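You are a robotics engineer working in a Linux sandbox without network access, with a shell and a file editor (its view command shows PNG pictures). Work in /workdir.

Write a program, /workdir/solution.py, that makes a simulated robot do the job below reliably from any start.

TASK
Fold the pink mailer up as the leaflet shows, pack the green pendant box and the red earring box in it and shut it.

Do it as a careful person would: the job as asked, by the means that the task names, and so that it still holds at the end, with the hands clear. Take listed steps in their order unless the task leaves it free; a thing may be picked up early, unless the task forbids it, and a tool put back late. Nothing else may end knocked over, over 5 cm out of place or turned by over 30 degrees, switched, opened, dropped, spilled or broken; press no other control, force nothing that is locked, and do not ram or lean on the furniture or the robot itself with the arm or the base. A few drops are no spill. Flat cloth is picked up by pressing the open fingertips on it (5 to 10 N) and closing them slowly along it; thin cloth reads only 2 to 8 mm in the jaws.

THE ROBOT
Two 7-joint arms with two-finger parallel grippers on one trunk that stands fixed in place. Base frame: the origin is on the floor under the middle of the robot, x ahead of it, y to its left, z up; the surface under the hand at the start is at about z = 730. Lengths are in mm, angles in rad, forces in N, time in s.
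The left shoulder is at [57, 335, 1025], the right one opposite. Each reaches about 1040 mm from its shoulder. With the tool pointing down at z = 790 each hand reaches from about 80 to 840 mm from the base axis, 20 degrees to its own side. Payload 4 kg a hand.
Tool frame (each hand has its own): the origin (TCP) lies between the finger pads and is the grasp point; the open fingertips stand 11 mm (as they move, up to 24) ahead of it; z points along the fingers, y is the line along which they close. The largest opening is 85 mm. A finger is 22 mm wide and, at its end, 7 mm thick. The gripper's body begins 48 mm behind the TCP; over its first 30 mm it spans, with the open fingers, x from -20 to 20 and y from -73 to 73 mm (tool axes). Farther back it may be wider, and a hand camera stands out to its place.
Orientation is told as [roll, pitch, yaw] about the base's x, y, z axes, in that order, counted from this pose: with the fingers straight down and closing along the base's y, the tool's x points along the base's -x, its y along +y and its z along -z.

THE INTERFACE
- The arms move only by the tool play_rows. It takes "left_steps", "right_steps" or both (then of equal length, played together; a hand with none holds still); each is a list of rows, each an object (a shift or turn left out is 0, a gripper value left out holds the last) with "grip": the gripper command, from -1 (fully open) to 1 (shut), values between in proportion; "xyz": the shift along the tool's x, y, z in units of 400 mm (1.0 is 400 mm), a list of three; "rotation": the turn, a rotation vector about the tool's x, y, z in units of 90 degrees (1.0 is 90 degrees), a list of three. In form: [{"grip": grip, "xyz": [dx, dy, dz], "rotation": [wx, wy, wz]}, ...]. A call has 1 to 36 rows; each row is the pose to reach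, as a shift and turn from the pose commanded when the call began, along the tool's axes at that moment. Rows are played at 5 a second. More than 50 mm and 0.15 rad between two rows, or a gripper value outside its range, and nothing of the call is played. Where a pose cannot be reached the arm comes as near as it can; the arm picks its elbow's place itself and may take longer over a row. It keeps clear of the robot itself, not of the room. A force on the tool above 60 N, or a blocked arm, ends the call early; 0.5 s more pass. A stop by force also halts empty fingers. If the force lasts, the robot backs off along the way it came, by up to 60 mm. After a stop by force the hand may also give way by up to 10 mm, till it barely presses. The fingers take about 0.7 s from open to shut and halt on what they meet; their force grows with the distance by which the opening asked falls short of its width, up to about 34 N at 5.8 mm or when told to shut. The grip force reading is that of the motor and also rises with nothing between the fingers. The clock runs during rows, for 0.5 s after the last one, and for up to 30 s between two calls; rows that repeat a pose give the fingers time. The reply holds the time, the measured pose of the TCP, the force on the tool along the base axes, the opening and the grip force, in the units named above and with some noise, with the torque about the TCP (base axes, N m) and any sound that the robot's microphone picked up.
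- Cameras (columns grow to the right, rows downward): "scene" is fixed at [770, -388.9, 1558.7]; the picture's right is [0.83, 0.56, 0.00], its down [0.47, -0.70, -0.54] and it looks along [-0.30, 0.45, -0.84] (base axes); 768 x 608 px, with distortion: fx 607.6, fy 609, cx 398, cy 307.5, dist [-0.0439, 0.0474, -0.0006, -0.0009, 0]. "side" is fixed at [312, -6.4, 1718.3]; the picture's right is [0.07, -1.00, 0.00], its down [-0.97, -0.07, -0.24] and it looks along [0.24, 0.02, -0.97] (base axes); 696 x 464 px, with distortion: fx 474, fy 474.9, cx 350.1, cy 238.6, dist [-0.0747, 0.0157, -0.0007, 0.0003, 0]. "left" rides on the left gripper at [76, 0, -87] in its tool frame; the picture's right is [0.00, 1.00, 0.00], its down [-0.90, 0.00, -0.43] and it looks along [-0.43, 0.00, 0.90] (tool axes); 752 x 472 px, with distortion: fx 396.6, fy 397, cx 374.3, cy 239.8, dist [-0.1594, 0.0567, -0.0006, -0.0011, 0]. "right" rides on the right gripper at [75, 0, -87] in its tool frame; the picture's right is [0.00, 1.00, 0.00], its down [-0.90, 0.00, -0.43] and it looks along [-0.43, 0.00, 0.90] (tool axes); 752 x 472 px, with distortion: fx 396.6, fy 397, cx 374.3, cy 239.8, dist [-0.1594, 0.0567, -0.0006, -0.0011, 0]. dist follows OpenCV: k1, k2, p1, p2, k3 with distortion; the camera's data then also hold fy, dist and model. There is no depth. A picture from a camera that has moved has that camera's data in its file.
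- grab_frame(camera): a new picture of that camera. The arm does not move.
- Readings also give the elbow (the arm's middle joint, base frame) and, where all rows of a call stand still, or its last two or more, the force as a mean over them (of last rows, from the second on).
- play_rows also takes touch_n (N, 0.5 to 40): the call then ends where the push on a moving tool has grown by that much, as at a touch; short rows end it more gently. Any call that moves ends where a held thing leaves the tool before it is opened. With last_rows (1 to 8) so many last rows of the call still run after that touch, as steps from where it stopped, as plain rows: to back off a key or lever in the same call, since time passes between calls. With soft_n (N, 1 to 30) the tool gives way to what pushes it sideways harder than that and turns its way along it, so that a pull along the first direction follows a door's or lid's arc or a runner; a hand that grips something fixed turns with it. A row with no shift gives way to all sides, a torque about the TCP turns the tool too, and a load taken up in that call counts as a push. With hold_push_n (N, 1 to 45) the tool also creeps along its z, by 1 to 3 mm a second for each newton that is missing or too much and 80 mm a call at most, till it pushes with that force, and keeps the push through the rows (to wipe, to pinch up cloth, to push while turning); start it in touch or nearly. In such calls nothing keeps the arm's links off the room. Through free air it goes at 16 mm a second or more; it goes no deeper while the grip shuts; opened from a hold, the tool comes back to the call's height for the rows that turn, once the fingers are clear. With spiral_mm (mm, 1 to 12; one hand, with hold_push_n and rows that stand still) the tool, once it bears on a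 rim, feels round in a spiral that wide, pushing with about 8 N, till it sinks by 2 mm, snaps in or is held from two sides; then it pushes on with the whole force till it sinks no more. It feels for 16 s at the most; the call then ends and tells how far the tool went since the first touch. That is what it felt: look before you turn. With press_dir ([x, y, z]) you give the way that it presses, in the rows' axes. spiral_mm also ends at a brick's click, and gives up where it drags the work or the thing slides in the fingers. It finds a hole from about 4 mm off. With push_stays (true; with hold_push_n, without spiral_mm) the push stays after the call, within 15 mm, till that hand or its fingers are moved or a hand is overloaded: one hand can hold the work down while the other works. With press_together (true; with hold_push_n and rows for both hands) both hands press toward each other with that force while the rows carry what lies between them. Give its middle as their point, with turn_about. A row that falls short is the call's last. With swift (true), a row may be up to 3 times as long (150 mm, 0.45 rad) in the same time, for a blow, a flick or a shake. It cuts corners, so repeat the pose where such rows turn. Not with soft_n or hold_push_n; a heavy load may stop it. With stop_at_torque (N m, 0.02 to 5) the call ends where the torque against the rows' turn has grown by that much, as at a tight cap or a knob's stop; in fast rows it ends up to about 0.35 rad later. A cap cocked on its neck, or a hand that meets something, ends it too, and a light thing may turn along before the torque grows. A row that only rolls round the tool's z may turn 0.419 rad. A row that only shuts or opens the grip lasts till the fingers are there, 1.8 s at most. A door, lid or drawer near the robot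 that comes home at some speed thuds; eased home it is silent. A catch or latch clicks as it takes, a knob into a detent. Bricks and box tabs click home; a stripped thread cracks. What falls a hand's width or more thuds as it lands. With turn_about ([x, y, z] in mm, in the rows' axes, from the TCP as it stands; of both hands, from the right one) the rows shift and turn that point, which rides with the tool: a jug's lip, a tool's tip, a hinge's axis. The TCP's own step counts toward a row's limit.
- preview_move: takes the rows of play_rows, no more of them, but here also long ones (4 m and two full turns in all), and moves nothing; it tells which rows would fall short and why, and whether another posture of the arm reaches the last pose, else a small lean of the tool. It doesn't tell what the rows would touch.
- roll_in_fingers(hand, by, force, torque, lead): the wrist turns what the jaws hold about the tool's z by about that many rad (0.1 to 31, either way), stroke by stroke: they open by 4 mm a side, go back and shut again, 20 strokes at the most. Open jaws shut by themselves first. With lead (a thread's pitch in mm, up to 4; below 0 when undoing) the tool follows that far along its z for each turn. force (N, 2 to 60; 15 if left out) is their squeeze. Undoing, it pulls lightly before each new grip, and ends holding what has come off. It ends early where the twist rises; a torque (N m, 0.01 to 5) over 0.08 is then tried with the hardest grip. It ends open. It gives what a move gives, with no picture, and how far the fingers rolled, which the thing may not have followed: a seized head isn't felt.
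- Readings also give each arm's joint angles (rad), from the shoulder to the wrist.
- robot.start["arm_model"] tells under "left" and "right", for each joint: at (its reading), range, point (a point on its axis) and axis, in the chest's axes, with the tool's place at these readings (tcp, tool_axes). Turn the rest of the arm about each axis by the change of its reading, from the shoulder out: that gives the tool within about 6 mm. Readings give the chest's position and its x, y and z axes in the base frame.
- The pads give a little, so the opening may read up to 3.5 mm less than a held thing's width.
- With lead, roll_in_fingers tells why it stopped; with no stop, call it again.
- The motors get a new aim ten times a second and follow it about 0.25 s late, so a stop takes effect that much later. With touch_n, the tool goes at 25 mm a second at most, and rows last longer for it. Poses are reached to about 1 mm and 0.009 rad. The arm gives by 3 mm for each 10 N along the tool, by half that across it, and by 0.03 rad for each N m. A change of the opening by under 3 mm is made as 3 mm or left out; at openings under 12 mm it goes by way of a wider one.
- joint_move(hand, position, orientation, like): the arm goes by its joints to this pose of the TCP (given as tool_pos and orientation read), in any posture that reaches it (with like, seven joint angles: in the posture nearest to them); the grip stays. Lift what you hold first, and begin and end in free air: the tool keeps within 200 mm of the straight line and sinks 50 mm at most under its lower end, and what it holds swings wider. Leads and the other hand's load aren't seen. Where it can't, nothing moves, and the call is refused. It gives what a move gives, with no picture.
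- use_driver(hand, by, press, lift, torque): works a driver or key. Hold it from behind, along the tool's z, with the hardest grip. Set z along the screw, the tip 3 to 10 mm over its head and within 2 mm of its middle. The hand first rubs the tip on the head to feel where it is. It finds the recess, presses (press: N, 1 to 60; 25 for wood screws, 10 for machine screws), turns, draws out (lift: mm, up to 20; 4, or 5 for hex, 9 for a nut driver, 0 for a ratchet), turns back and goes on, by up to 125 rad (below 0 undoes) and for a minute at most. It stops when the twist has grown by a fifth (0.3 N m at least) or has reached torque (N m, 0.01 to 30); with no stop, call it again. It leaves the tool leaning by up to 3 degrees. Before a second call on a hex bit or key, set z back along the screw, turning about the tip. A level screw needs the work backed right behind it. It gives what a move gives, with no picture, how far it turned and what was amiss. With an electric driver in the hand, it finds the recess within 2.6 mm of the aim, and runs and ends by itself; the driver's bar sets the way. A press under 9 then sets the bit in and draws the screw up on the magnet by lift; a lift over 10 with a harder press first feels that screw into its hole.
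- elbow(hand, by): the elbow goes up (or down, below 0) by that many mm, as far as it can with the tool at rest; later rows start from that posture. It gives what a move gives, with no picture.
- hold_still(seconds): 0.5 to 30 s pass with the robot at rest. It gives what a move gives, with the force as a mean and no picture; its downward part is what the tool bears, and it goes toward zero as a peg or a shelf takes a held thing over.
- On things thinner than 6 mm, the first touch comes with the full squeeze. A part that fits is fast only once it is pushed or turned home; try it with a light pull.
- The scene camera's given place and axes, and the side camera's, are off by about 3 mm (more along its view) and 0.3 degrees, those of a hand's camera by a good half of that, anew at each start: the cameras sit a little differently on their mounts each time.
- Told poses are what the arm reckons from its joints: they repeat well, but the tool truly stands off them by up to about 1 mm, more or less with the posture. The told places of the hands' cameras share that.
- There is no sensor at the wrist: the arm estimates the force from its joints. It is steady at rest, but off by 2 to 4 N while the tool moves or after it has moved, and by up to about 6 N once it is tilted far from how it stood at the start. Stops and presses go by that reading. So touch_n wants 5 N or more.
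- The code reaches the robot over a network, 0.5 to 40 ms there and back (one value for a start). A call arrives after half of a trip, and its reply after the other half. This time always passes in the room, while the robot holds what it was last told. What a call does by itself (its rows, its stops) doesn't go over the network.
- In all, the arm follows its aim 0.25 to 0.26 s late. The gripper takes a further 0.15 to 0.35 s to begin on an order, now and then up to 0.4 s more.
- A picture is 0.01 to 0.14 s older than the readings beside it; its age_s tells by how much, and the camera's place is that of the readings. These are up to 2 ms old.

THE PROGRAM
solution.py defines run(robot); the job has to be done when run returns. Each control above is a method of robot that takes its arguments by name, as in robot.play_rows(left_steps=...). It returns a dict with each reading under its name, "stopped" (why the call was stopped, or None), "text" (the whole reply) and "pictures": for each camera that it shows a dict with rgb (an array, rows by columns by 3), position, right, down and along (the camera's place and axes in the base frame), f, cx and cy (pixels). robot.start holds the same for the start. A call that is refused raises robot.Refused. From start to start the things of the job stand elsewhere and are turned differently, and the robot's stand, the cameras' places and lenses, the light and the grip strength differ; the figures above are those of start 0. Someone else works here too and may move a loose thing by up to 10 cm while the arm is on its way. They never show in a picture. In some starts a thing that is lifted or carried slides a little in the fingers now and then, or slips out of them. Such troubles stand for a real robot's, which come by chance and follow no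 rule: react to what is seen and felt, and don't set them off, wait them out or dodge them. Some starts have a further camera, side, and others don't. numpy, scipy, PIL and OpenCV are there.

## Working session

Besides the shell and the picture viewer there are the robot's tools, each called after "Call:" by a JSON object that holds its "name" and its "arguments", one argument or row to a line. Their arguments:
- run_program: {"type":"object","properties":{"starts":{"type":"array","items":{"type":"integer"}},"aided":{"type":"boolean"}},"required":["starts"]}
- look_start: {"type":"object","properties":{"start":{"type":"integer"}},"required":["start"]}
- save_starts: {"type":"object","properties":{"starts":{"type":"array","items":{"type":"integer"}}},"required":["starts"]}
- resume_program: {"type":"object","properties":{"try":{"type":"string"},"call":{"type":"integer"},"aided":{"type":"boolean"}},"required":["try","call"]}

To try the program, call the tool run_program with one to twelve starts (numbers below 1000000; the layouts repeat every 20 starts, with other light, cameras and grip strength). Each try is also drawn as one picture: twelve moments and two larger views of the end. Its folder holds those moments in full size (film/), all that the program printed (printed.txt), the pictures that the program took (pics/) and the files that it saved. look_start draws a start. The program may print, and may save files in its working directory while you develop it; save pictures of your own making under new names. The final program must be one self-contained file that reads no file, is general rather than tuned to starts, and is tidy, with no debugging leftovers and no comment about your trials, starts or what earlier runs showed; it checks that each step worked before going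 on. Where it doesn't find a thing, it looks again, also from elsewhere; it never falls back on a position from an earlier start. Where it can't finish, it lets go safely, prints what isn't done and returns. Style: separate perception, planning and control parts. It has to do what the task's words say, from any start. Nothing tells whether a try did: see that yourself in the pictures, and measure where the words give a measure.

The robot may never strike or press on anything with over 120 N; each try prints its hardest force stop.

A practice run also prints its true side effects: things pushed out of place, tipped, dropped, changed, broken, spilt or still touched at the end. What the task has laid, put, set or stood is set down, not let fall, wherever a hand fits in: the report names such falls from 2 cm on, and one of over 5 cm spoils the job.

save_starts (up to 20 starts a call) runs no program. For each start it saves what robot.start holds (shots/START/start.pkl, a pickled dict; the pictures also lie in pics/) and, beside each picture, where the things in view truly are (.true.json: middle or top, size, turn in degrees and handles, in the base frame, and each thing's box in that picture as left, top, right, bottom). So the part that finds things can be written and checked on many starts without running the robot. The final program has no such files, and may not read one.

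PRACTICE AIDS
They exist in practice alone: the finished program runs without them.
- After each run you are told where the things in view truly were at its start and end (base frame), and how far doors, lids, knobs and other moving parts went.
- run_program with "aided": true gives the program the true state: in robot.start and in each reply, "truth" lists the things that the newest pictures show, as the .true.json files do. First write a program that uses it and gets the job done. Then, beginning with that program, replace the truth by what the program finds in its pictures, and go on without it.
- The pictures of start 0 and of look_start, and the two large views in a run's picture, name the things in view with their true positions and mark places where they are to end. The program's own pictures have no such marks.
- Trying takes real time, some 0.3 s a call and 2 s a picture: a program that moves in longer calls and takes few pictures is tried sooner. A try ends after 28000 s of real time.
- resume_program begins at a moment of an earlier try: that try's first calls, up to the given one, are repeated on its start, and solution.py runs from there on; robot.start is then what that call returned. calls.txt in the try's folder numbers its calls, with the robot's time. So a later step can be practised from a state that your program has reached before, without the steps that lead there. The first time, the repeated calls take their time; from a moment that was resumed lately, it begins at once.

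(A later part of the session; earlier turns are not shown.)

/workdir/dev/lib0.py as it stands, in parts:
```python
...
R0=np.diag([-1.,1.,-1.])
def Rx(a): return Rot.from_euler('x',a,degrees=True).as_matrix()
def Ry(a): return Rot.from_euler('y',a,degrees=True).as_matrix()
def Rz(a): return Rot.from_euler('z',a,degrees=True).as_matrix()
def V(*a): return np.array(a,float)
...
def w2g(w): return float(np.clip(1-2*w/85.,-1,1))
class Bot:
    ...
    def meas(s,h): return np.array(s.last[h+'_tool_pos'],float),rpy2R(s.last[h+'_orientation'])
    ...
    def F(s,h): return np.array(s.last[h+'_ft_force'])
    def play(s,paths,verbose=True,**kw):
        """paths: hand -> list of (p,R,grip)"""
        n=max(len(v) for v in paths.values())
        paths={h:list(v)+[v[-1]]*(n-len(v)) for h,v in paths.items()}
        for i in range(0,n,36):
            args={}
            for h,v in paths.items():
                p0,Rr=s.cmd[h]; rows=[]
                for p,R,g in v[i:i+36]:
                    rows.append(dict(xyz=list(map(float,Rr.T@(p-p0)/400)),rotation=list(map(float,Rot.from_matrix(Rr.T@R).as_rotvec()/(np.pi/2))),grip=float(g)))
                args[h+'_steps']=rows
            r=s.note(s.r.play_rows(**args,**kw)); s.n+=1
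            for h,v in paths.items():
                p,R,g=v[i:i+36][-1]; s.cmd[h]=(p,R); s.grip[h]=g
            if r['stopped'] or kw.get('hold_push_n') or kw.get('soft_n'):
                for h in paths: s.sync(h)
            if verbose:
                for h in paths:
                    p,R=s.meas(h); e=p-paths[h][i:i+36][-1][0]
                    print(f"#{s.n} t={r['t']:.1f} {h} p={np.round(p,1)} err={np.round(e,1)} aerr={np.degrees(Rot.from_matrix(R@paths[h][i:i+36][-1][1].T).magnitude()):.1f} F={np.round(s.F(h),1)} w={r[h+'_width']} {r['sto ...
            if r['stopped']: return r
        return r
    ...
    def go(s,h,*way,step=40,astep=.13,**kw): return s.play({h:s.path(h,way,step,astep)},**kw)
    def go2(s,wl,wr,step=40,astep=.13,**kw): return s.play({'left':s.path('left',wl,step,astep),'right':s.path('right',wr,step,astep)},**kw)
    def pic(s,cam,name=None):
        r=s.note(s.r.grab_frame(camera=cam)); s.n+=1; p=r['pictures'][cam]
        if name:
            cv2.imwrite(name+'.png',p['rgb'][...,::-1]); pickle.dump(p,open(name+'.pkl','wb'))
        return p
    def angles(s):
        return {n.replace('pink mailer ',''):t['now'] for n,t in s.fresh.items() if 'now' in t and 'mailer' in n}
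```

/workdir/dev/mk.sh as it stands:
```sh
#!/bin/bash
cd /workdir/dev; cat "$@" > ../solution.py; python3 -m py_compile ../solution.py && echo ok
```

View /workdir/view/a.png

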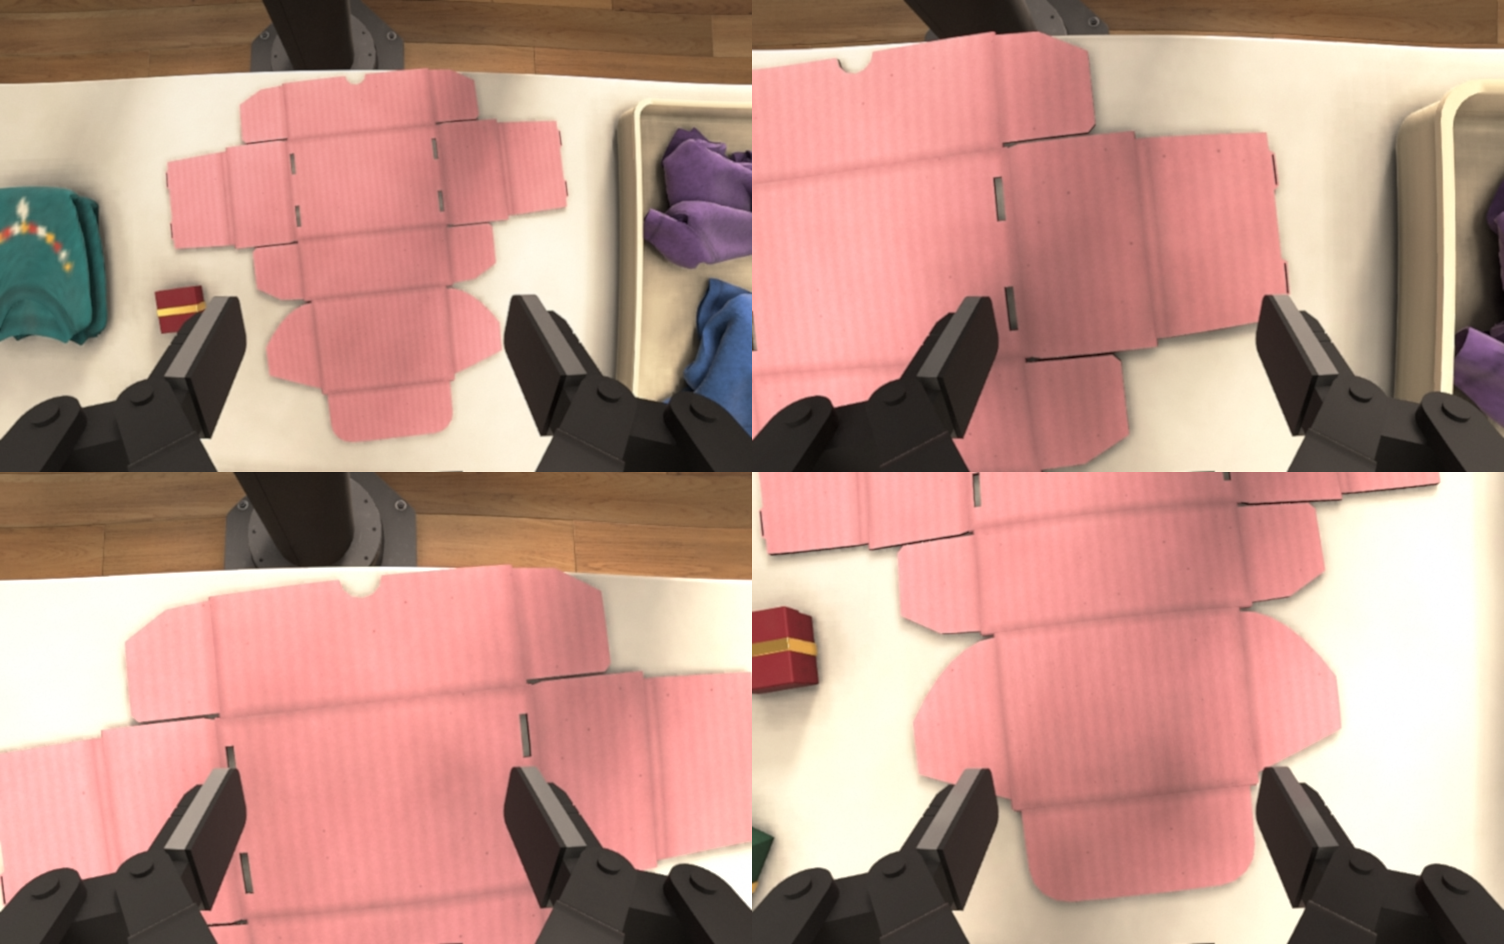

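View /workdir/view/b.png

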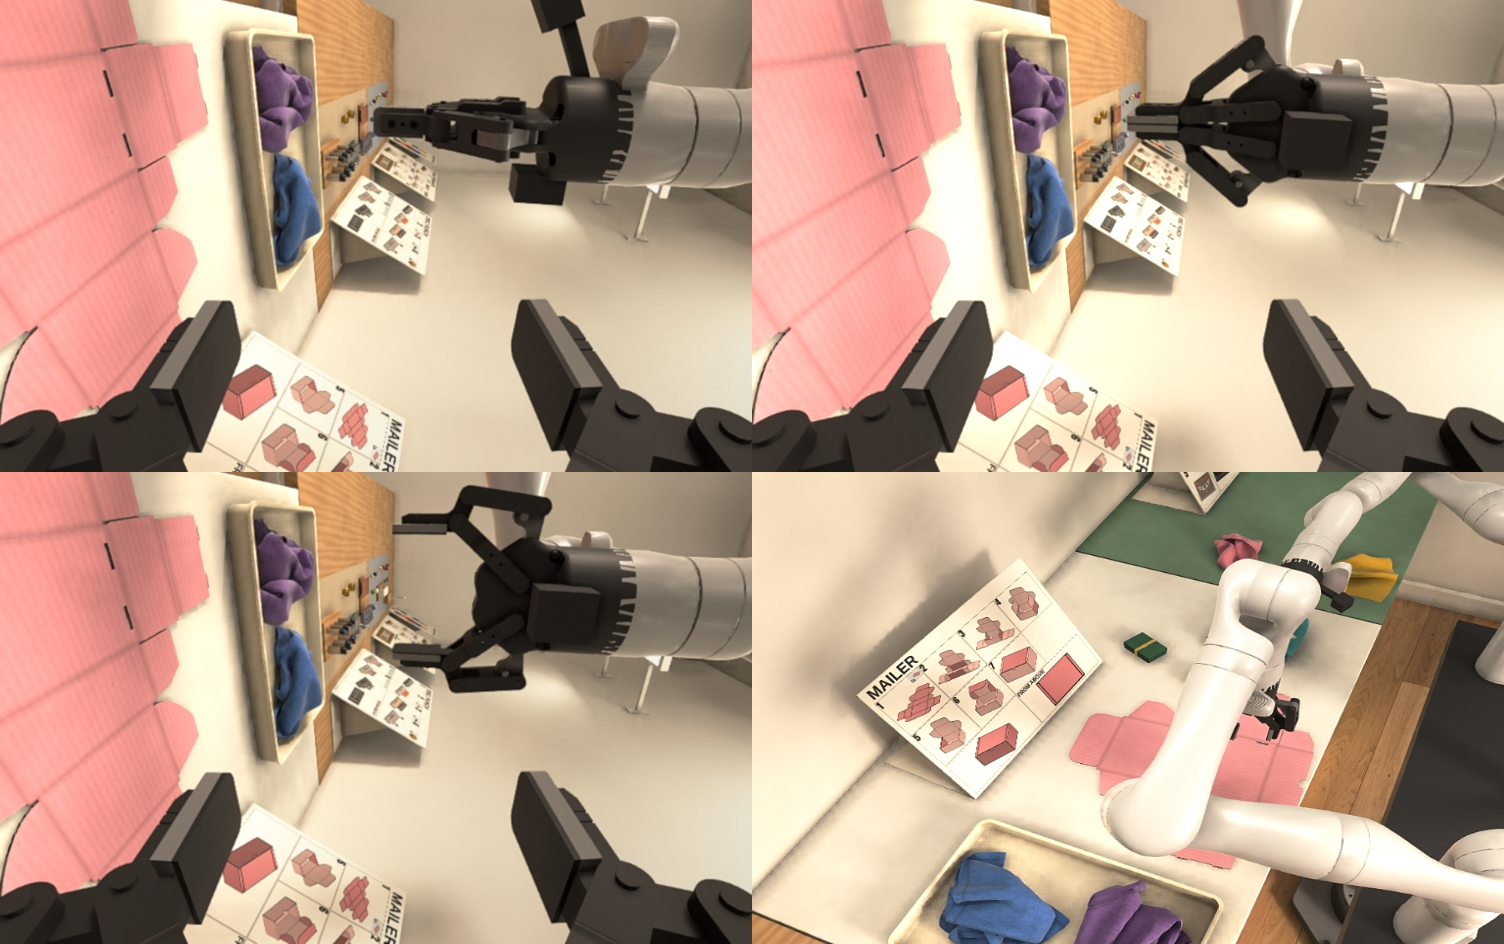

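```bash
cd /workdir/dev; cat > cam.py <<'E'
import numpy as np,cv2,pickle,json
def project(p,P):
    P=np.asarray(P,float); d=P-np.array(p['position'])
    z=d@np.array(p['along']); x=d@np.array(p['right'])/z; y=d@np.array(p['down'])/z
    k1,k2,p1,p2,k3=p.get('dist',[0]*5); r2=x*x+y*y; g=1+k1*r2+k2*r2**2+k3*r2**3
    u=(x*g+2*p1*x*y+p2*(r2+2*x*x))*p['f']+p['cx']; v=(y*g+p1*(r2+2*y*y)+2*p2*x*y)*p.get('fy',p['f'])+p['cy']
    bad=(z<=0)|(r2>2.5)
    return np.stack([np.where(bad,-1e4,u),np.where(bad,-1e4,v)],-1)
def rect(p,o,ex,ey,xr,yr,s,grid=10):
    xs=np.arange(xr[0],xr[1],1/s); ys=np.arange(yr[1],yr[0],-1/s)
    P=np.array(o)+xs[None,:,None]*np.array(ex)+ys[:,None,None]*np.array(ey)
    uv=project(p,P).astype(np.float32)
    im=cv2.remap(np.ascontiguousarray(p['rgb'][...,::-1]),uv[...,0],uv[...,1],cv2.INTER_CUBIC)
    if grid:
        ov=im.copy()
        for x in range(int(np.ceil(xr[0]/grid))*grid,xr[1],grid):
            u=int(round((x-xr[0])*s)); cv2.line(ov,(u,0),(u,im.shape[0]),(255,0,0) if x%50 else (0,160,0),1)
            if x%(2*grid)==0: cv2.putText(im,str(x),(u-12,12),0,.4,(0,0,0),1);cv2.putText(ov,str(x),(u-12,12),0,.4,(0,0,0),1)
        for y in range(int(np.ceil(yr[0]/grid))*grid,yr[1],grid):
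            v=int(round((yr[1]-y)*s)); cv2.line(ov,(0,v),(im.shape[1],v),(255,0,0) if y%50 else (0,160,0),1)
            if y%(2*grid)==0: cv2.putText(im,str(y),(0,v+4),0,.4,(0,0,0),1);cv2.putText(ov,str(y),(0,v+4),0,.4,(0,0,0),1)
        im=cv2.addWeighted(im,.75,ov,.25,0)
    return im
E
python3 - <<'E'
from cam import *
d='/workdir/runs/002_start18/'
L=lambda n:pickle.load(open(d+n+'.pkl','rb'))
a=np.radians(-84); ex=[np.cos(a),np.sin(a),0]; ey=[-np.sin(a),np.cos(a),0]; o=[426,125,732.5]
A=rect(L('lw'),o,ex,ey,(-240,10),(-130,130),3.6)
B=rect(L('lid'),o,ex,ey,(-140,140),(40,300),3.6)
cv2.imwrite('/workdir/view/a.png',np.hstack([A,B]))
g1=rect(L('g1'),[422.1,197.3,996.5],[1,0,0],[0,0,1],(-120,80),(-40,240),3)
g2=rect(L('g2'),[422.3,197.9,996],[1,0,0],[0,0,1],(-100,100),(-40,240),3)
g3=rect(L('g3'),[421.7,197,996],[1,0,0],[0,0,1],(-100,100),(-40,240),3)
cv2.imwrite('/workdir/view/b.png',np.hstack([g1,g2,g3]))
E
```

```text
(no output)
```

View /workdir/view/a.png

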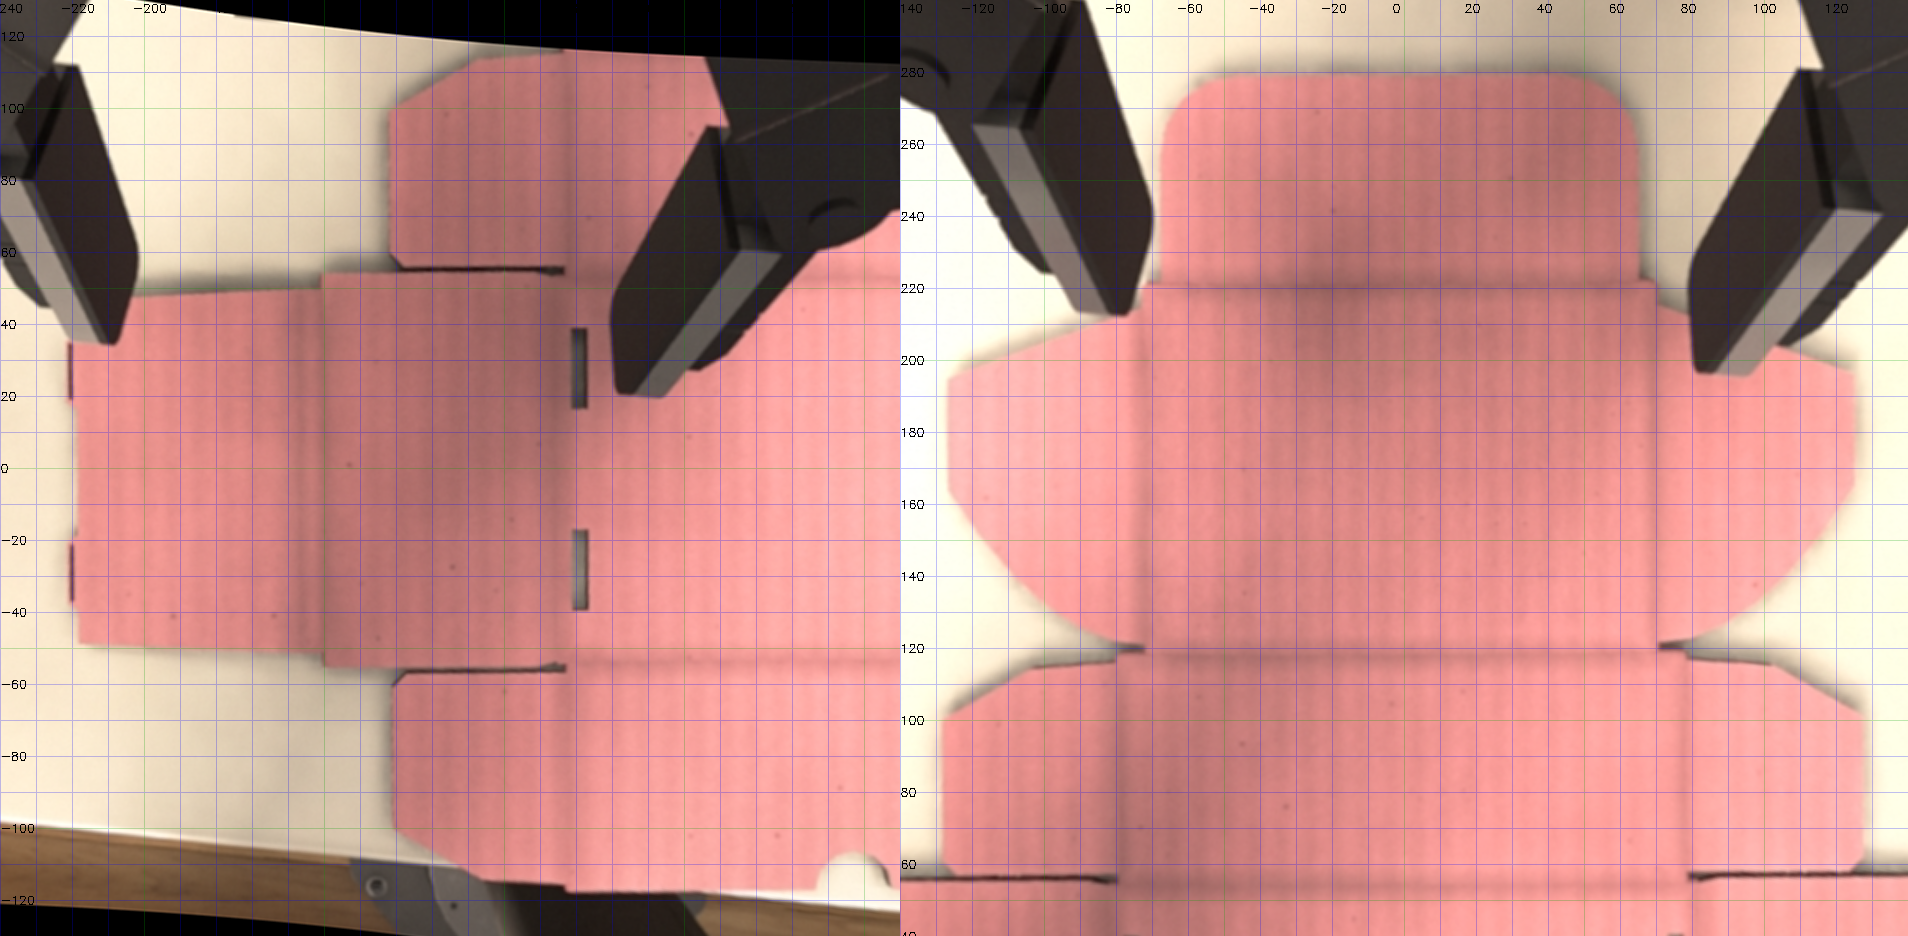

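View /workdir/view/b.png

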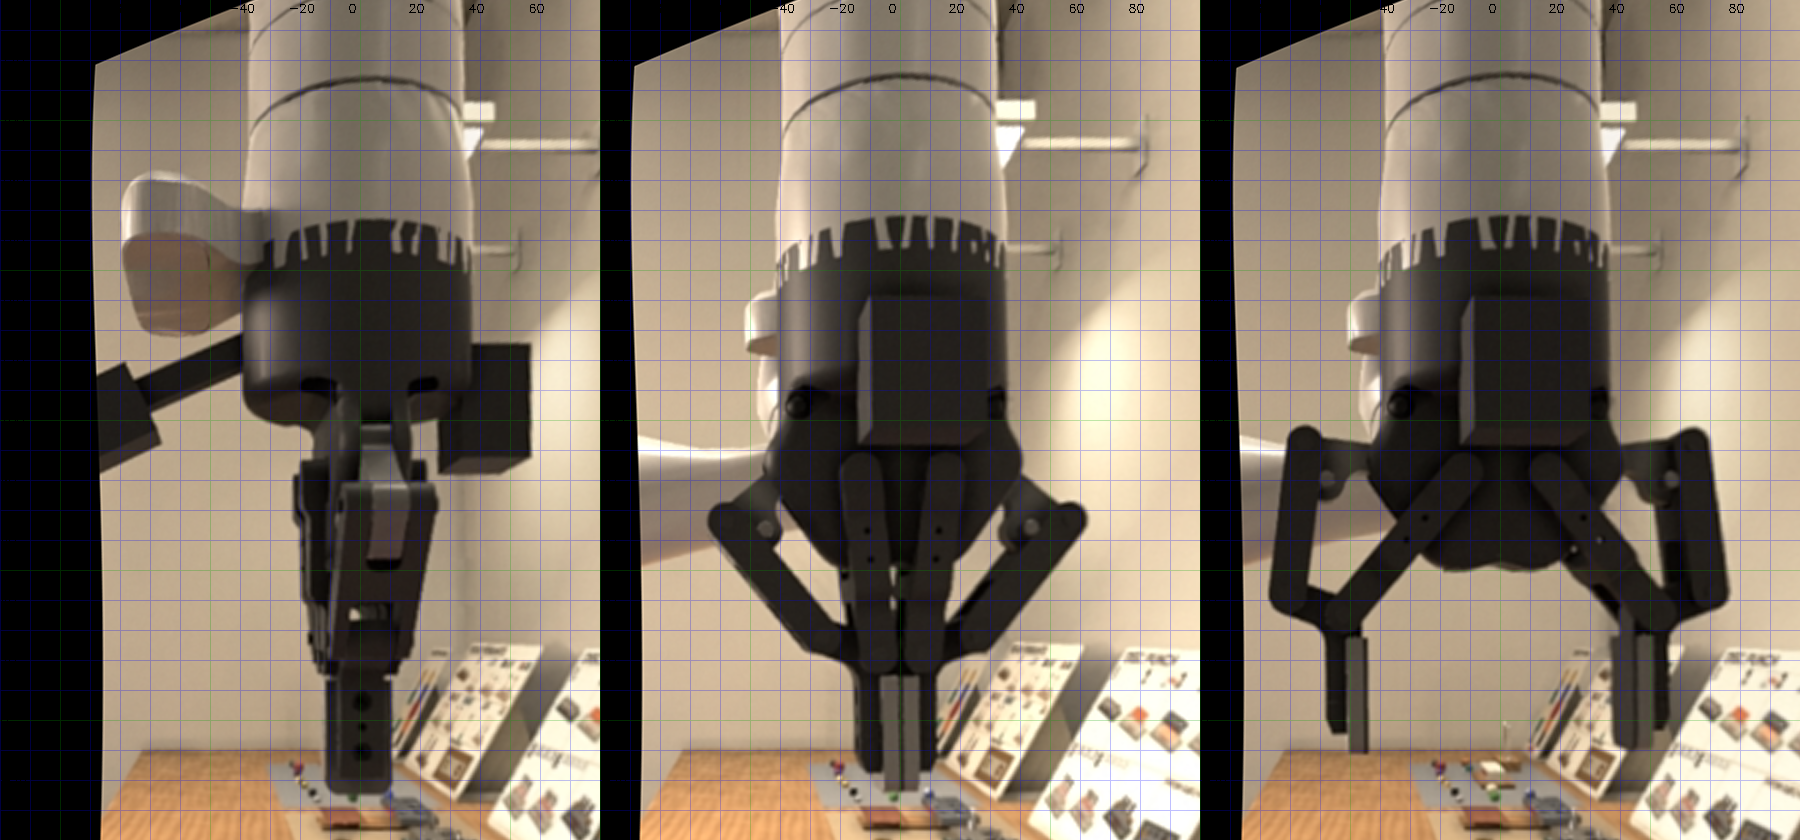

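```bash
cd /workdir/dev; pip list 2>/dev/null | head -40; which gcc g++; sed -i "s/if r\['stopped'\] or kw.get('hold_push_n') or kw.get('soft_n'):/if r['stopped'] or kw.get('hold_push_n') or kw.get('soft_n') or 'out of reach' in r['text']:/" lib0.py
cat > e2.py <<'E'
def run(robot):
    b=Bot(robot)
    m=b.truth['pink mailer']; c=V(*m['centre']); c[2]=730; M=Rz(m['yaw'])
    W=lambda x,y,z: c+M@V(x,y,z)
    B=M@Rz(90)   # base-like axes turned with the mailer
    def tip(P,R,off=(0,0,24)): return (P-R@V(*off),R,1)
    RL=B@Rx(-35)@R0; RR=B@R0
    b.go2([tip(W(-50,20,60),RL)],[tip(W(50,-127,60),RR)])
    b.go('right',tip(W(50,-105,15),RR))
    r=b.go('right',tip(W(50,-105,-8),RR),step=2,touch_n=5); print('card touch',r['right_tool_pos'])
    b.go('right',tip(W(50,-105,15),RR))
    b.go('right',tip(W(165,-75,15),RR))
    r=b.go('right',tip(W(165,-75,-8),RR),step=2,touch_n=5); print('table touch',r['right_tool_pos'])
    b.go('right',tip(W(165,-75,15),RR),tip(W(50,-135,15),RR))
    b.go('left',tip(W(-50,20,15),RL))
    r=b.go('left',tip(W(-50,20,-8),RL),step=2,touch_n=10)
    b.go('left',(b.cmd['left'][0]-V(0,0,2),))
    b.go('right',tip(W(50,-135,0.5),RR),step=5)
    b.pic('side');print(b.angles())
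    def edge(a,r): return tip(W(50,-54-r*np.cos(np.radians(a))-11,0.5+r*np.sin(np.radians(a))),RR)
    r=b.go('right',edge(0,58),step=1,touch_n=5)
    p=M.T@(b.meas('right')[0]-c); print('contact',p); r0=-p[1]-54-11
    for a in (10,20,30):
        b.go('right',edge(a-5,r0),edge(a,r0),step=2); b.pic('side'); print(a,b.angles(),b.truth['pink mailer'])
    b.pic('scene','s1')
    b.go('right',tip(W(50,-150,35),RR)); b.pic('side'); print('released',b.angles())
    r=robot.hold_still(seconds=5); b.pic('side'); print('released',b.angles())
E
./mk.sh lib0.py e2.py
```

```text
okwhich: no gcc in (/usr/local/sbin:/usr/local/bin:/usr/sbin:/usr/bin:/sbin:/bin)
which: no g++ in (/usr/local/sbin:/usr/local/bin:/usr/sbin:/usr/bin:/sbin:/bin)
```

Call:
{"name": "run_program", "arguments": {
  "starts": [18],
  "aided": true
}}

```text
start 18: the program ran to its end; ended at 31 s after 24 calls; force stops 0; side effects: order mailer is still touched; picture: runs/003_start18/film.png
truly, at the start (base frame, mm): pink mailer middle [426.0, 125.0, 731.0], turned -84.0 degrees; green pendant box middle [702.0, -121.0, 740.0], turned -113.0 degrees; pink mailer inside top [430.0, 125.0, 733.0], turned -84.0 degrees; red earring box middle [562.0, -76.0, 741.0], turned -82.0 degrees; pink mailer left back ear middle [500.0, 237.0, 731.0], turned to 0.0 degrees (shut 90.0, open 0.0); pink mailer back wall middle [512.0, 134.0, 731.0], turned to -0.0 degrees (shut 90.0, open 0.0); pink mailer left lid wing middle [586.0, 238.0, 731.0], turned to 0.0 degrees (shut 90.0, open 0.0); pink mailer left outer wall middle [414.0, 240.0, 731.0], turned to -0.0 degrees (shut 90.0, open 0.0); pink mailer left wall top middle [410.0, 276.0, 731.0], turned to 0.0 degrees (shut 90.0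, open 0.0); pink mailer lid middle [596.0, 143.0, 731.0], turned to -0.0 degrees (shut 90.0, open 0.0); pink mailer left inner wall middle [406.0, 311.0, 731.0], turned to 0.0 degrees (shut 90.0, open 0.0); folded teal t-shirt middle [515.0, -252.0, 760.0], turned -89.0 degrees; pink mailer left front ear middle [330.0, 219.0, 731.0], turned to -0.0 degrees (shut 90.0, open 0.0); pink mailer right back ear middle [521.0, 31.0, 731.0], turned to 0.0 degrees (shut 90.0, open 0.0); pink mailer tuck flap middle [677.0, 151.0, 731.0], turned to -0.0 degrees (shut 90.0, open 0.0); pink mailer front wall middle [340.0, 116.0, 731.0], turned to 0.0 degrees (shut 90.0, open 0.0)
truly, at the end (base frame, mm): pink mailer middle [428.0, 125.0, 731.0], turned -83.0 degrees; green pendant box middle [702.0, -121.0, 740.0], turned -113.0 degrees; pink mailer inside top [432.0, 126.0, 733.0], turned -83.0 degrees; red earring box middle [562.0, -76.0, 741.0], turned -82.0 degrees; pink mailer left outer wall middle [414.0, 240.0, 731.0], turned to 0.0 degrees (shut 90.0, open 0.0); pink mailer left back ear middle [500.0, 238.0, 732.0], turned to 0.0 degrees (shut 90.0, open 0.0); pink mailer left wall top middle [410.0, 276.0, 732.0], turned to -0.0 degrees (shut 90.0, open 0.0); pink mailer back wall middle [514.0, 136.0, 731.0], turned to 0.0 degrees (shut 90.0, open 0.0); pink mailer front wall middle [343.0, 115.0, 732.0], turned to 0.0 degrees (shut 90.0, open 0.0); pink mailer right front ear middle [356.0, 12.0, 732.0], turned to 0.0 degrees (shut 90.0, open 0.0); pink mailer left front ear middle [331.0, 218.0, 732.0], turned to 0.0 degrees (shut 90.0, open 0.0); pink mailer left inner wall middle [406.0, 311.0, 731.0], turned to -0.0 degrees (shut 90.0, open 0.0); pink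 mailer left lid wing middle [587.0, 241.0, 731.0], turned to 0.0 degrees (shut 90.0, open 0.0); pink mailer lid middle [599.0, 146.0, 731.0], turned to -0.0 degrees (shut 90.0, open 0.0); pink mailer right outer wall middle [442.0, 10.0, 732.0], turned to 0.0 degrees (shut 90.0, open 0.0); pink mailer right back ear middle [525.0, 32.0, 731.0], turned to 0.0 degrees (shut 90.0, open 0.0)
truly, parts that move: pink mailer left back ear turns from 90 (shut) to 0 (open) degrees: 0 at the start, 0 to 0 on the way, 0 at the end; pink mailer back wall turns from 90 (shut) to 0 (open) degrees: -0 at the start, -0 to -0 on the way, 0 at the end; pink mailer left lid wing turns from 90 (shut) to 0 (open) degrees: 0 at the start, 0 to 0 on the way, 0 at the end; pink mailer left outer wall turns from 90 (shut) to 0 (open) degrees: -0 at the start, -0 to -0 on the way, 0 at the end; pink mailer left wall top turns from 90 (shut) to 0 (open) degrees: 0 at the start, 0 to 0 on the way, -0 at the end; pink mailer lid turns from 90 (shut) to 0 (open) degrees: -0 at the start, -0 to -0 on the way, -0 at the end; pink mailer left inner wall turns from 90 (shut) to 0 (open) degrees: 0 at the start, 0 to 0 on the way, -0 at the end; pink mailer left front ear turns from 90 (shut) to 0 (open) degrees: -0 at the start, -0 to -0 on the way, 0 at the end
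id wing': 0.0, 'lid': -0.0, 'right wall top': -0.0}
#13 t=19.8 right p=[304.8  61.2 754.1] err=[-4.1 -1.2 -0.4] aerr=0.6 F=[-0.6 -0.2  0. ] w=0.0 stopped in row 12 (right hand): the force on the tool changed by as much as was asked; the commanded pose now lies on the row's line, as far along as the tool got 
contact [  50.78164718 -127.20496968   24.1       ]
#14 t=21.5 right p=[305.5  62.8 765.9] err=[-0.2  0.7  0.6] aerr=0.3 F=[ 0.5 -0.6 -0.9] w=0.0  
10 {'left outer wall': 0.0, 'front wall': 0.0, 'right front ear': 0.0, 'left back ear': 0.0, 'left wall top': -0.0, 'back wall': 0.0, 'left front ear': 0.0, 'left inner wall': -0.0, 'right outer wall': 0.0, 'left lid wing': 0.0, 'lid': 0.0, 'right wall top': -0.0} {'name': 'pink mailer', 'centre': [428.0, 125.0, 731.0], 'size': [166.0, 108.0, 3.0], 'yaw': -83.0, 'tilt': 0, 'foot_top_z': [730.0, 733.0]}
#16 t=23.3 right p=[308.1  63.3 775.6] err=[-0.3  0.9 -0.2] aerr=0.3 F=[0.7 0.6 1.3] w=0.0  
20 {'left outer wall': 0.0, 'front wall': 0.0, 'left back ear': 0.0, 'right front ear': 0.0, 'left wall top': -0.0, 'back wall': -0.0, 'left front ear': 0.0, 'left inner wall': -0.0, 'right outer wall': 0.0, 'left lid wing': 0.0, 'lid': 0.0, 'right wall top': -0.0} {'name': 'pink mailer', 'centre': [428.0, 125.0, 731.0], 'size': [166.0, 108.0, 3.0], 'yaw': -83.0, 'tilt': 0, 'foot_top_z': [730.0, 733.0]}
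#18 t=25.0 right p=[312.6  63.4 785.9] err=[-0.4  0.6  0.3] aerr=0.3 F=[ 0.9  1.9 -0.6] w=0.0  
30 {'left outer wall': 0.0, 'left back ear': 0.0, 'front wall': 0.0, 'right front ear': 0.0, 'left wall top': -0.0, 'back wall': 0.0, 'left front ear': 0.0, 'left inner wall': -0.0, 'right outer wall': 0.0, 'left lid wing': 0.0, 'lid': 0.0, 'right wall top': -0.0} {'name': 'pink mailer', 'centre': [428.0, 125.0, 731.0], 'size': [166.0, 108.0, 3.0], 'yaw': -83.0, 'tilt': 0, 'foot_top_z': [730.0, 733.0]}
#21 t=25.8 right p=[282.   60.3 789.5] err=[-0.   0.7  0.5] aerr=0.3 F=[0.2 0.1 0.9] w=0.0  
released {'left outer wall': 0.0, 'left back ear': 0.0, 'left wall top': -0.0, 'back wall': 0.0, 'front wall': 0.0, 'right front ear': 0.0, 'left front ear': 0.0, 'left inner wall': -0.0, 'left lid wing': 0.0, 'lid': 0.0, 'right outer wall': 0.0, 'right back ear': 0.0}
released {'left outer wall': 0.0, 'left back ear': 0.0, 'left wall top': -0.0, 'back wall': 0.0, 'front wall': 0.0, 'right front ear': 0.0, 'left front ear': 0.0, 'left inner wall': -0.0, 'left lid wing': 0.0, 'lid': -0.0, 'right outer wall': 0.0, 'right back ear': 0.0}
```

```bash
cd /workdir/runs/003_start18; head -18 printed.txt | cut -c1-220; python3 -c "
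import importlib.metadata as m
print([d.name for d in m.distributions()])"
```

```text
#1 t=2.7 left p=[439.5 190.5 810.1] err=[ 0.3 -0.   0.4] aerr=0.3 F=[ 2.8 -0.7 -1.5] w=0.0  
#1 t=2.7 right p=[304.8  62.1 813.6] err=[-0.1  0.1 -0.4] aerr=0.3 F=[0.7 1.  0.5] w=0.0  
#2 t=3.7 right p=[327.1  64.5 768.4] err=[ 0.3  0.2 -0.6] aerr=0.3 F=[0.8 0.9 1.5] w=0.0  
#3 t=5.8 right p=[326.2  64.7 756.6] err=[-0.6  0.4 10.6] aerr=0.3 F=[ 0.8 -0.9  3. ] w=0.0 stopped in row 8 (right hand): the force on the tool changed by as much as was asked; the commanded pose now lies on the row's l
card touch [326.2, 64.7, 756.6]
#4 t=6.5 right p=[327.1  63.2 769.2] err=[ 0.3 -1.1  0.2] aerr=0.5 F=[ 0.6 -0.6  1.3] w=0.0  
#5 t=7.7 right p=[369.6 -47.3 769.2] err=[ 0.9 -0.4  0.2] aerr=0.8 F=[ 0.2 -0.1  0.5] w=0.0  
#6 t=10.2 right p=[369.5 -47.1 754. ] err=[ 0.8 -0.2  8. ] aerr=0.5 F=[0.9 1.  2.3] w=0.0 stopped in row 10 (right hand): the force on the tool changed by as much as was asked; the commanded pose now lies on the row's li
table touch [369.5, -47.1, 754.0]
#7 t=11.7 right p=[296.5  61.2 768.6] err=[-0.5  0.  -0.4] aerr=0.4 F=[0.  0.2 0.7] w=0.0  
#8 t=12.6 left p=[438.4 190.6 764.7] err=[-0.8  0.1  0. ] aerr=0.3 F=[ 2.5 -2.3 -1.5] w=0.0  
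#9 t=15.0 left p=[439.2 190.6 754.8] err=[-0.   0.1 13.1] aerr=0.2 F=[ 2.6 -1.   1. ] w=0.0 stopped in row 9 (left hand): the force on the tool changed by as much as was asked; the commanded pose now lies on the row's li
#10 t=15.7 left p=[439.1 190.6 754.5] err=[-0.1  0.   1.7] aerr=0.0 F=[ 2.3 -1.1  3.8] w=0.0  
#11 t=16.8 right p=[296.7  61.2 753.9] err=[-0.3  0.  -0.6] aerr=0.5 F=[0.3 0.2 1. ] w=0.0  
{'left outer wall': 0.0, 'front wall': 0.0, 'right front ear': 0.0, 'left back ear': 0.0, 'left wall top': -0.0, 'back wall': 0.0, 'left front ear': 0.0, 'left inner wall': -0.0, 'right outer wall': 0.0, 'left lid wing':
#13 t=19.8 right p=[304.8  61.2 754.1] err=[-4.1 -1.2 -0.4] aerr=0.6 F=[-0.6 -0.2  0. ] w=0.0 stopped in row 12 (right hand): the force on the tool changed by as much as was asked; the commanded pose now lies on the row'
contact [  50.78164718 -127.20496968   24.1       ]
#14 t=21.5 right p=[305.5  62.8 765.9] err=[-0.2  0.7  0.6] aerr=0.3 F=[ 0.5 -0.6 -0.9] w=0.0  
['opencv-python-headless', 'PyOpenGL', 'scipy', 'pillow', 'fsspec', 'numpy', 'absl-py', 'glfw', 'mujoco', 'etils', 'typing_extensions', 'importlib_resources', 'zipp']
```

```bash
cd /workdir/dev; python3 - <<'E'
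s=open('lib0.py').read()
s=s.replace("""{r['stopped'] or ''}",[l for l in r['text'].split('\\n') if 'sound' in l or 'short' in l or 'reach' in l] or '')""","""{(r['stopped'] or '')[:70]}",[l[:200] for l in r['text'].split('\\n') if 'sound' in l or 'short' in l or 'reach' in l or 'click' in l] or '')""")
s=s.replace("""        return {n.replace('pink mailer ',''):t['now'] for n,t in s.fresh.items() if 'now' in t and 'mailer' in n}""",
"""        d={''.join(w[0] for w in n.replace('pink mailer ','').split()).upper():round(t['now']) for n,t in s.fresh.items() if 'now' in t and 'mailer' in n}
        m=s.fresh.get('pink mailer',{})
        return ' '.join(f'{k}={d[k]}' for k in sorted(d) if d[k])+f" | {m.get('centre')} {m.get('yaw')} {m.get('tilt')}\"""")
open('lib0.py','w').write(s)
E
cat > e2.py <<'E'
def run(robot):
    b=Bot(robot)
    m=b.truth['pink mailer']; c=V(*m['centre']); c[2]=730; M=Rz(m['yaw'])
    W=lambda x,y,z: c+M@V(x,y,z)
    B=M@Rz(90)   # base-like axes turned with the mailer
    def tip(P,R,off=(0,0,24),g=1): return (P-R@V(*off),R,g)
    RL=B@Rx(-30)@Rz(90)@R0; RR=B@R0
    b.go2([tip(W(-60,0,40),RL,(0,0,17),w2g(60))],[tip(W(40,-135,40),RR)])
    b.go('left',tip(W(-60,0,10),RL,(0,0,17),w2g(60)))
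    b.play({'left':[(*b.cmd['left'],w2g(60))]*10},hold_push_n=20,push_stays=True,press_dir=list(RL.T@V(0,0,-1)))
    b.go('right',tip(W(40,-135,0.7),RR),step=8)
    b.pic('side');print(b.angles())
    def edge(a,r): return tip(W(40,-54-r*np.cos(np.radians(a))-11,0.7+r*np.sin(np.radians(a))),RR)
    for r0 in (63,62,61,60):
        b.go('right',edge(0,70),step=5,verbose=False)
        b.go('right',edge(0,r0),step=2)
        b.go('right',edge(5,r0),edge(10,r0),edge(15,r0),step=2); b.pic('side'); print(r0,b.angles(),b.F('left'))
        if b.truth['pink mailer front wall']['now']>5: break
        b.go('right',edge(15,75),step=10,verbose=False)
    for a in (25,35,45):
        b.go('right',edge(a-5,r0),edge(a,r0),step=2); b.pic('side'); print(a,b.angles())
    b.pic('scene','s1')
    b.go('right',tip(W(40,-150,35),RR)); b.pic('side'); print('released',b.angles())
    r=robot.hold_still(seconds=5); b.pic('side'); print('released',b.angles())
E
./mk.sh lib0.py e2.py
```

```text
ok
```

Call:
{"name": "run_program", "arguments": {
  "starts": [18],
  "aided": true
}}

```text
start 18: the program ran to its end; ended at 45 s after 36 calls; force stops 0; side effects: order mailer is still touched; picture: runs/004_start18/film.png
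truly, at the start (base frame, mm): pink mailer middle [426.0, 125.0, 731.0], turned -84.0 degrees; green pendant box middle [702.0, -121.0, 740.0], turned -113.0 degrees; pink mailer inside top [430.0, 125.0, 733.0], turned -84.0 degrees; red earring box middle [562.0, -76.0, 741.0], turned -82.0 degrees; pink mailer left back ear middle [500.0, 237.0, 731.0], turned to 0.0 degrees (shut 90.0, open 0.0); pink mailer back wall middle [512.0, 134.0, 731.0], turned to -0.0 degrees (shut 90.0, open 0.0); pink mailer left lid wing middle [586.0, 238.0, 731.0], turned to 0.0 degrees (shut 90.0, open 0.0); pink mailer left outer wall middle [414.0, 240.0, 731.0], turned to -0.0 degrees (shut 90.0, open 0.0); pink mailer left wall top middle [410.0, 276.0, 731.0], turned to 0.0 degrees (shut 90.0, open 0.0); pink mailer lid middle [596.0, 143.0, 731.0], turned to -0.0 degrees (shut 90.0, open 0.0); pink mailer left inner wall middle [406.0, 311.0, 731.0], turned to 0.0 degrees (shut 90.0, open 0.0); folded teal t-shirt middle [515.0, -252.0, 760.0], turned -89.0 degrees; pink mailer left front ear middle [330.0, 219.0, 731.0], turned to -0.0 degrees (shut 90.0, open 0.0); pink mailer right back ear middle [521.0, 31.0, 731.0], turned to 0.0 degrees (shut 90.0, open 0.0); pink mailer tuck flap middle [677.0, 151.0, 731.0], turned to -0.0 degrees (shut 90.0, open 0.0); pink mailer front wall middle [340.0, 116.0, 731.0], turned to 0.0 degrees (shut 90.0, open 0.0)
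truly, at the end (base frame, mm): pink mailer middle [427.0, 125.0, 731.0], turned -83.0 degrees; green pendant box middle [702.0, -121.0, 740.0], turned -113.0 degrees; pink mailer inside top [431.0, 125.0, 733.0], turned -83.0 degrees; red earring box middle [562.0, -76.0, 741.0], turned -82.0 degrees; pink mailer left outer wall middle [414.0, 240.0, 731.0], turned to 0.0 degrees (shut 90.0, open 0.0); pink mailer left wall top middle [410.0, 276.0, 732.0], turned to -0.0 degrees (shut 90.0, open 0.0); pink mailer left back ear middle [500.0, 238.0, 732.0], turned to 0.0 degrees (shut 90.0, open 0.0); pink mailer left front ear middle [331.0, 218.0, 732.0], turned to 0.0 degrees (shut 90.0, open 0.0); pink mailer front wall middle [341.0, 115.0, 732.0], turned to 0.0 degrees (shut 90.0, open 0.0); pink mailer right front ear middle [354.0, 12.0, 732.0], turned to 0.0 degrees (shut 90.0, open 0.0); pink mailer back wall middle [513.0, 135.0, 732.0], turned to 0.0 degrees (shut 90.0, open 0.0); pink mailer left inner wall middle [406.0, 311.0, 732.0], turned to -0.0 degrees (shut 90.0, open 0.0); pink mailer left lid wing middle [586.0, 240.0, 732.0], turned to 0.0 degrees (shut 90.0, open 0.0); pink mailer right outer wall middle [440.0, 10.0, 732.0], turned to 0.0 degrees (shut 90.0, open 0.0); pink mailer lid middle [597.0, 144.0, 732.0], turned to -0.0 degrees (shut 90.0, open 0.0); pink mailer right back ear middle [523.0, 31.0, 732.0], turned to -0.0 degrees (shut 90.0, open 0.0)
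truly, parts that move: pink mailer left back ear turns from 90 (shut) to 0 (open) degrees: 0 at the start, 0 to 0 on the way, 0 at the end; pink mailer back wall turns from 90 (shut) to 0 (open) degrees: -0 at the start, -0 to -0 on the way, 0 at the end; pink mailer left lid wing turns from 90 (shut) to 0 (open) degrees: 0 at the start, 0 to 0 on the way, 0 at the end; pink mailer left outer wall turns from 90 (shut) to 0 (open) degrees: -0 at the start, -0 to -0 on the way, 0 at the end; pink mailer left wall top turns from 90 (shut) to 0 (open) degrees: 0 at the start, 0 to 0 on the way, -0 at the end; pink mailer lid turns from 90 (shut) to 0 (open) degrees: -0 at the start, -0 to -0 on the way, -0 at the end; pink mailer left inner wall turns from 90 (shut) to 0 (open) degrees: 0 at the start, 0 to 0 on the way, -0 at the end; pink mailer left front ear turns from 90 (shut) to 0 (open) degrees: -0 at the start, -0 to -0 on the way, 0 at the end
#1 t=3.4 left p=[418.8 193.2 785.3] err=[-0.   0.1  0.6] aerr=0.3 F=[ 1.9 -1.8  0.1] w=60.5  
#1 t=3.4 right p=[296.4  71.5 793.7] err=[ 0.5  0.4 -0.3] aerr=0.1 F=[-0.7  1.4  1.2] w=0.0  
#2 t=4.1 left p=[418.5 193.2 755. ] err=[-0.3  0.1  0.3] aerr=0.3 F=[ 2.4 -1.3 -0.5] w=60.5  
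#3 t=7.5 left p=[418.9 192.9 753.6] err=[ 0.1 -0.2 -1.1] aerr=0.3 F=[ 1.   0.  22.5] w=61.6  
#4 t=9.1 right p=[296.1  70.8 754.4] err=[ 0.2 -0.3 -0.3] aerr=0.1 F=[1.1 0.7 1.5] w=0.0  
 | [426.0, 125.0, 731.0] -84.0 0
#7 t=11.1 right p=[301.2  71.4 754.7] err=[-1.7 -0.4  0. ] aerr=0.1 F=[-2.3 -1.   1.7] w=0.0  
#8 t=13.4 right p=[304.7  71.9 771.5] err=[-0.3 -0.2  0.5] aerr=0.1 F=[ 0.2  0.  -0.3] w=0.0  
63  | [426.0, 125.0, 731.0] -84.0 0 [ 1.2 -0.6 19.6]
#12 t=17.0 right p=[301.4  71.8 755. ] err=[-2.5 -0.1  0.3] aerr=0.2 F=[-2.4 -0.9  0.9] w=0.0  
#13 t=19.4 right p=[306.   71.8 771. ] err=[ 0.  -0.4  0.3] aerr=0.2 F=[-0.7 -0.6  0.7] w=0.0  
62  | [426.0, 125.0, 731.0] -84.0 0 [ 1.5 -0.8 19.7]
#17 t=23.1 right p=[302.   72.1 754.5] err=[-2.9  0.1 -0.2] aerr=0.2 F=[-4.5 -0.7  2. ] w=0.0  
#18 t=25.5 right p=[307.2  72.  770.7] err=[ 0.3 -0.3  0.2] aerr=0.2 F=[ 0.2  1.4 -0.3] w=0.0  
61  | [427.0, 125.0, 731.0] -84.0 0 [ 1.5 -1.  19.6]
#22 t=29.2 right p=[302.4  72.2 755. ] err=[-3.5  0.   0.3] aerr=0.3 F=[-6.  -1.5  2. ] w=0.0  
#23 t=31.6 right p=[307.6  72.3 770.6] err=[-0.3 -0.1  0.4] aerr=0.1 F=[-0.5  0.5  0.5] w=0.0  
60  | [427.0, 125.0, 731.0] -83.0 0 [ 1.8 -1.3 19.5]
#26 t=35.4 right p=[311.8  72.9 780.2] err=[0.3 0.2 0.1] aerr=0.1 F=[-0.2  0.3  0.5] w=0.0  
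25  | [427.0, 125.0, 731.0] -83.0 0
#28 t=37.2 right p=[316.6  73.7 789.4] err=[-0.1  0.4  0.3] aerr=0.1 F=[-0.4 -0.3 -0.5] w=0.0  
35  | [427.0, 125.0, 731.0] -83.0 0
#30 t=38.9 right p=[323.1  74.  797.2] err=[-0.2  0.   0.1] aerr=0.1 F=[ 0.8 -0.4 -0.1] w=0.0  
45  | [427.0, 125.0, 731.0] -83.0 0
#33 t=39.9 right p=[280.8  69.6 789.5] err=[-0.2  0.1  0.5] aerr=0.2 F=[-0.2  0.3  0.9] w=0.0  
released  | [427.0, 125.0, 731.0] -83.0 0
released  | [427.0, 125.0, 731.0] -83.0 0
```

```bash
cd /workdir/dev; cat > e2.py <<'E'
def run(robot):
    b=Bot(robot)
    m=b.truth['pink mailer']; c=V(*m['centre']); c[2]=730; M=Rz(m['yaw'])
    W=lambda x,y,z: c+M@V(x,y,z)
    B=M@Rz(90)   # base-like axes turned with the mailer
    def tip(P,R,off=(0,0,24),g=1): return (P-R@V(*off),R,g)
    RL=B@Rx(-30)@Rz(90)@R0; RR=B@R0
    b.go2([tip(W(-50,0,40),RL,(0,0,17),w2g(60))],[tip(W(40,-135,40),RR)],verbose=False)
    b.go('left',tip(W(-50,0,10),RL,(0,0,17),w2g(60)),verbose=False)
    b.play({'left':[(*b.cmd['left'],w2g(60))]*10},hold_push_n=35,push_stays=True,press_dir=list(RL.T@V(0,0,-1)))
    def trial(name,R,off,g,z0,r0):
        def edge(z,r): return tip(W(40,-54-np.sqrt(r*r-z*z),z0+z),R,off,g)
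        b.go('right',edge(30,80),verbose=False)
        b.go('right',edge(0,70),step=8,verbose=False)
        b.go('right',edge(0,r0),step=2,verbose=False)
        print(name,'F',b.F('right'))
        for z in (1.5,3,5,8,12):
            b.go('right',edge(z,r0),step=1,verbose=False); b.pic('side'); t=b.truth['pink mailer front wall']
            print('  ',z,t['now'],t['centre'][2],b.F('right'),np.round(M.T@(b.meas('right')[0]+R@V(*off)-c),1))
        b.go('right',edge(12,80),verbose=False)
    trial('x side',RR,(-11,0,24),1,0.3,58)
    trial('pad back',B@Rz(90)@R0,(0,7,24),1,0.3,58)
    trial('pad back tilt',B@Ry(-10)@Rz(90)@R0,(0,7,24),1,2.3,58)
    trial('x side tilt',B@Ry(-5)@R0,(-11,0,24),1,1.8,58)
E
./mk.sh lib0.py e2.py
```

```text
ok
```

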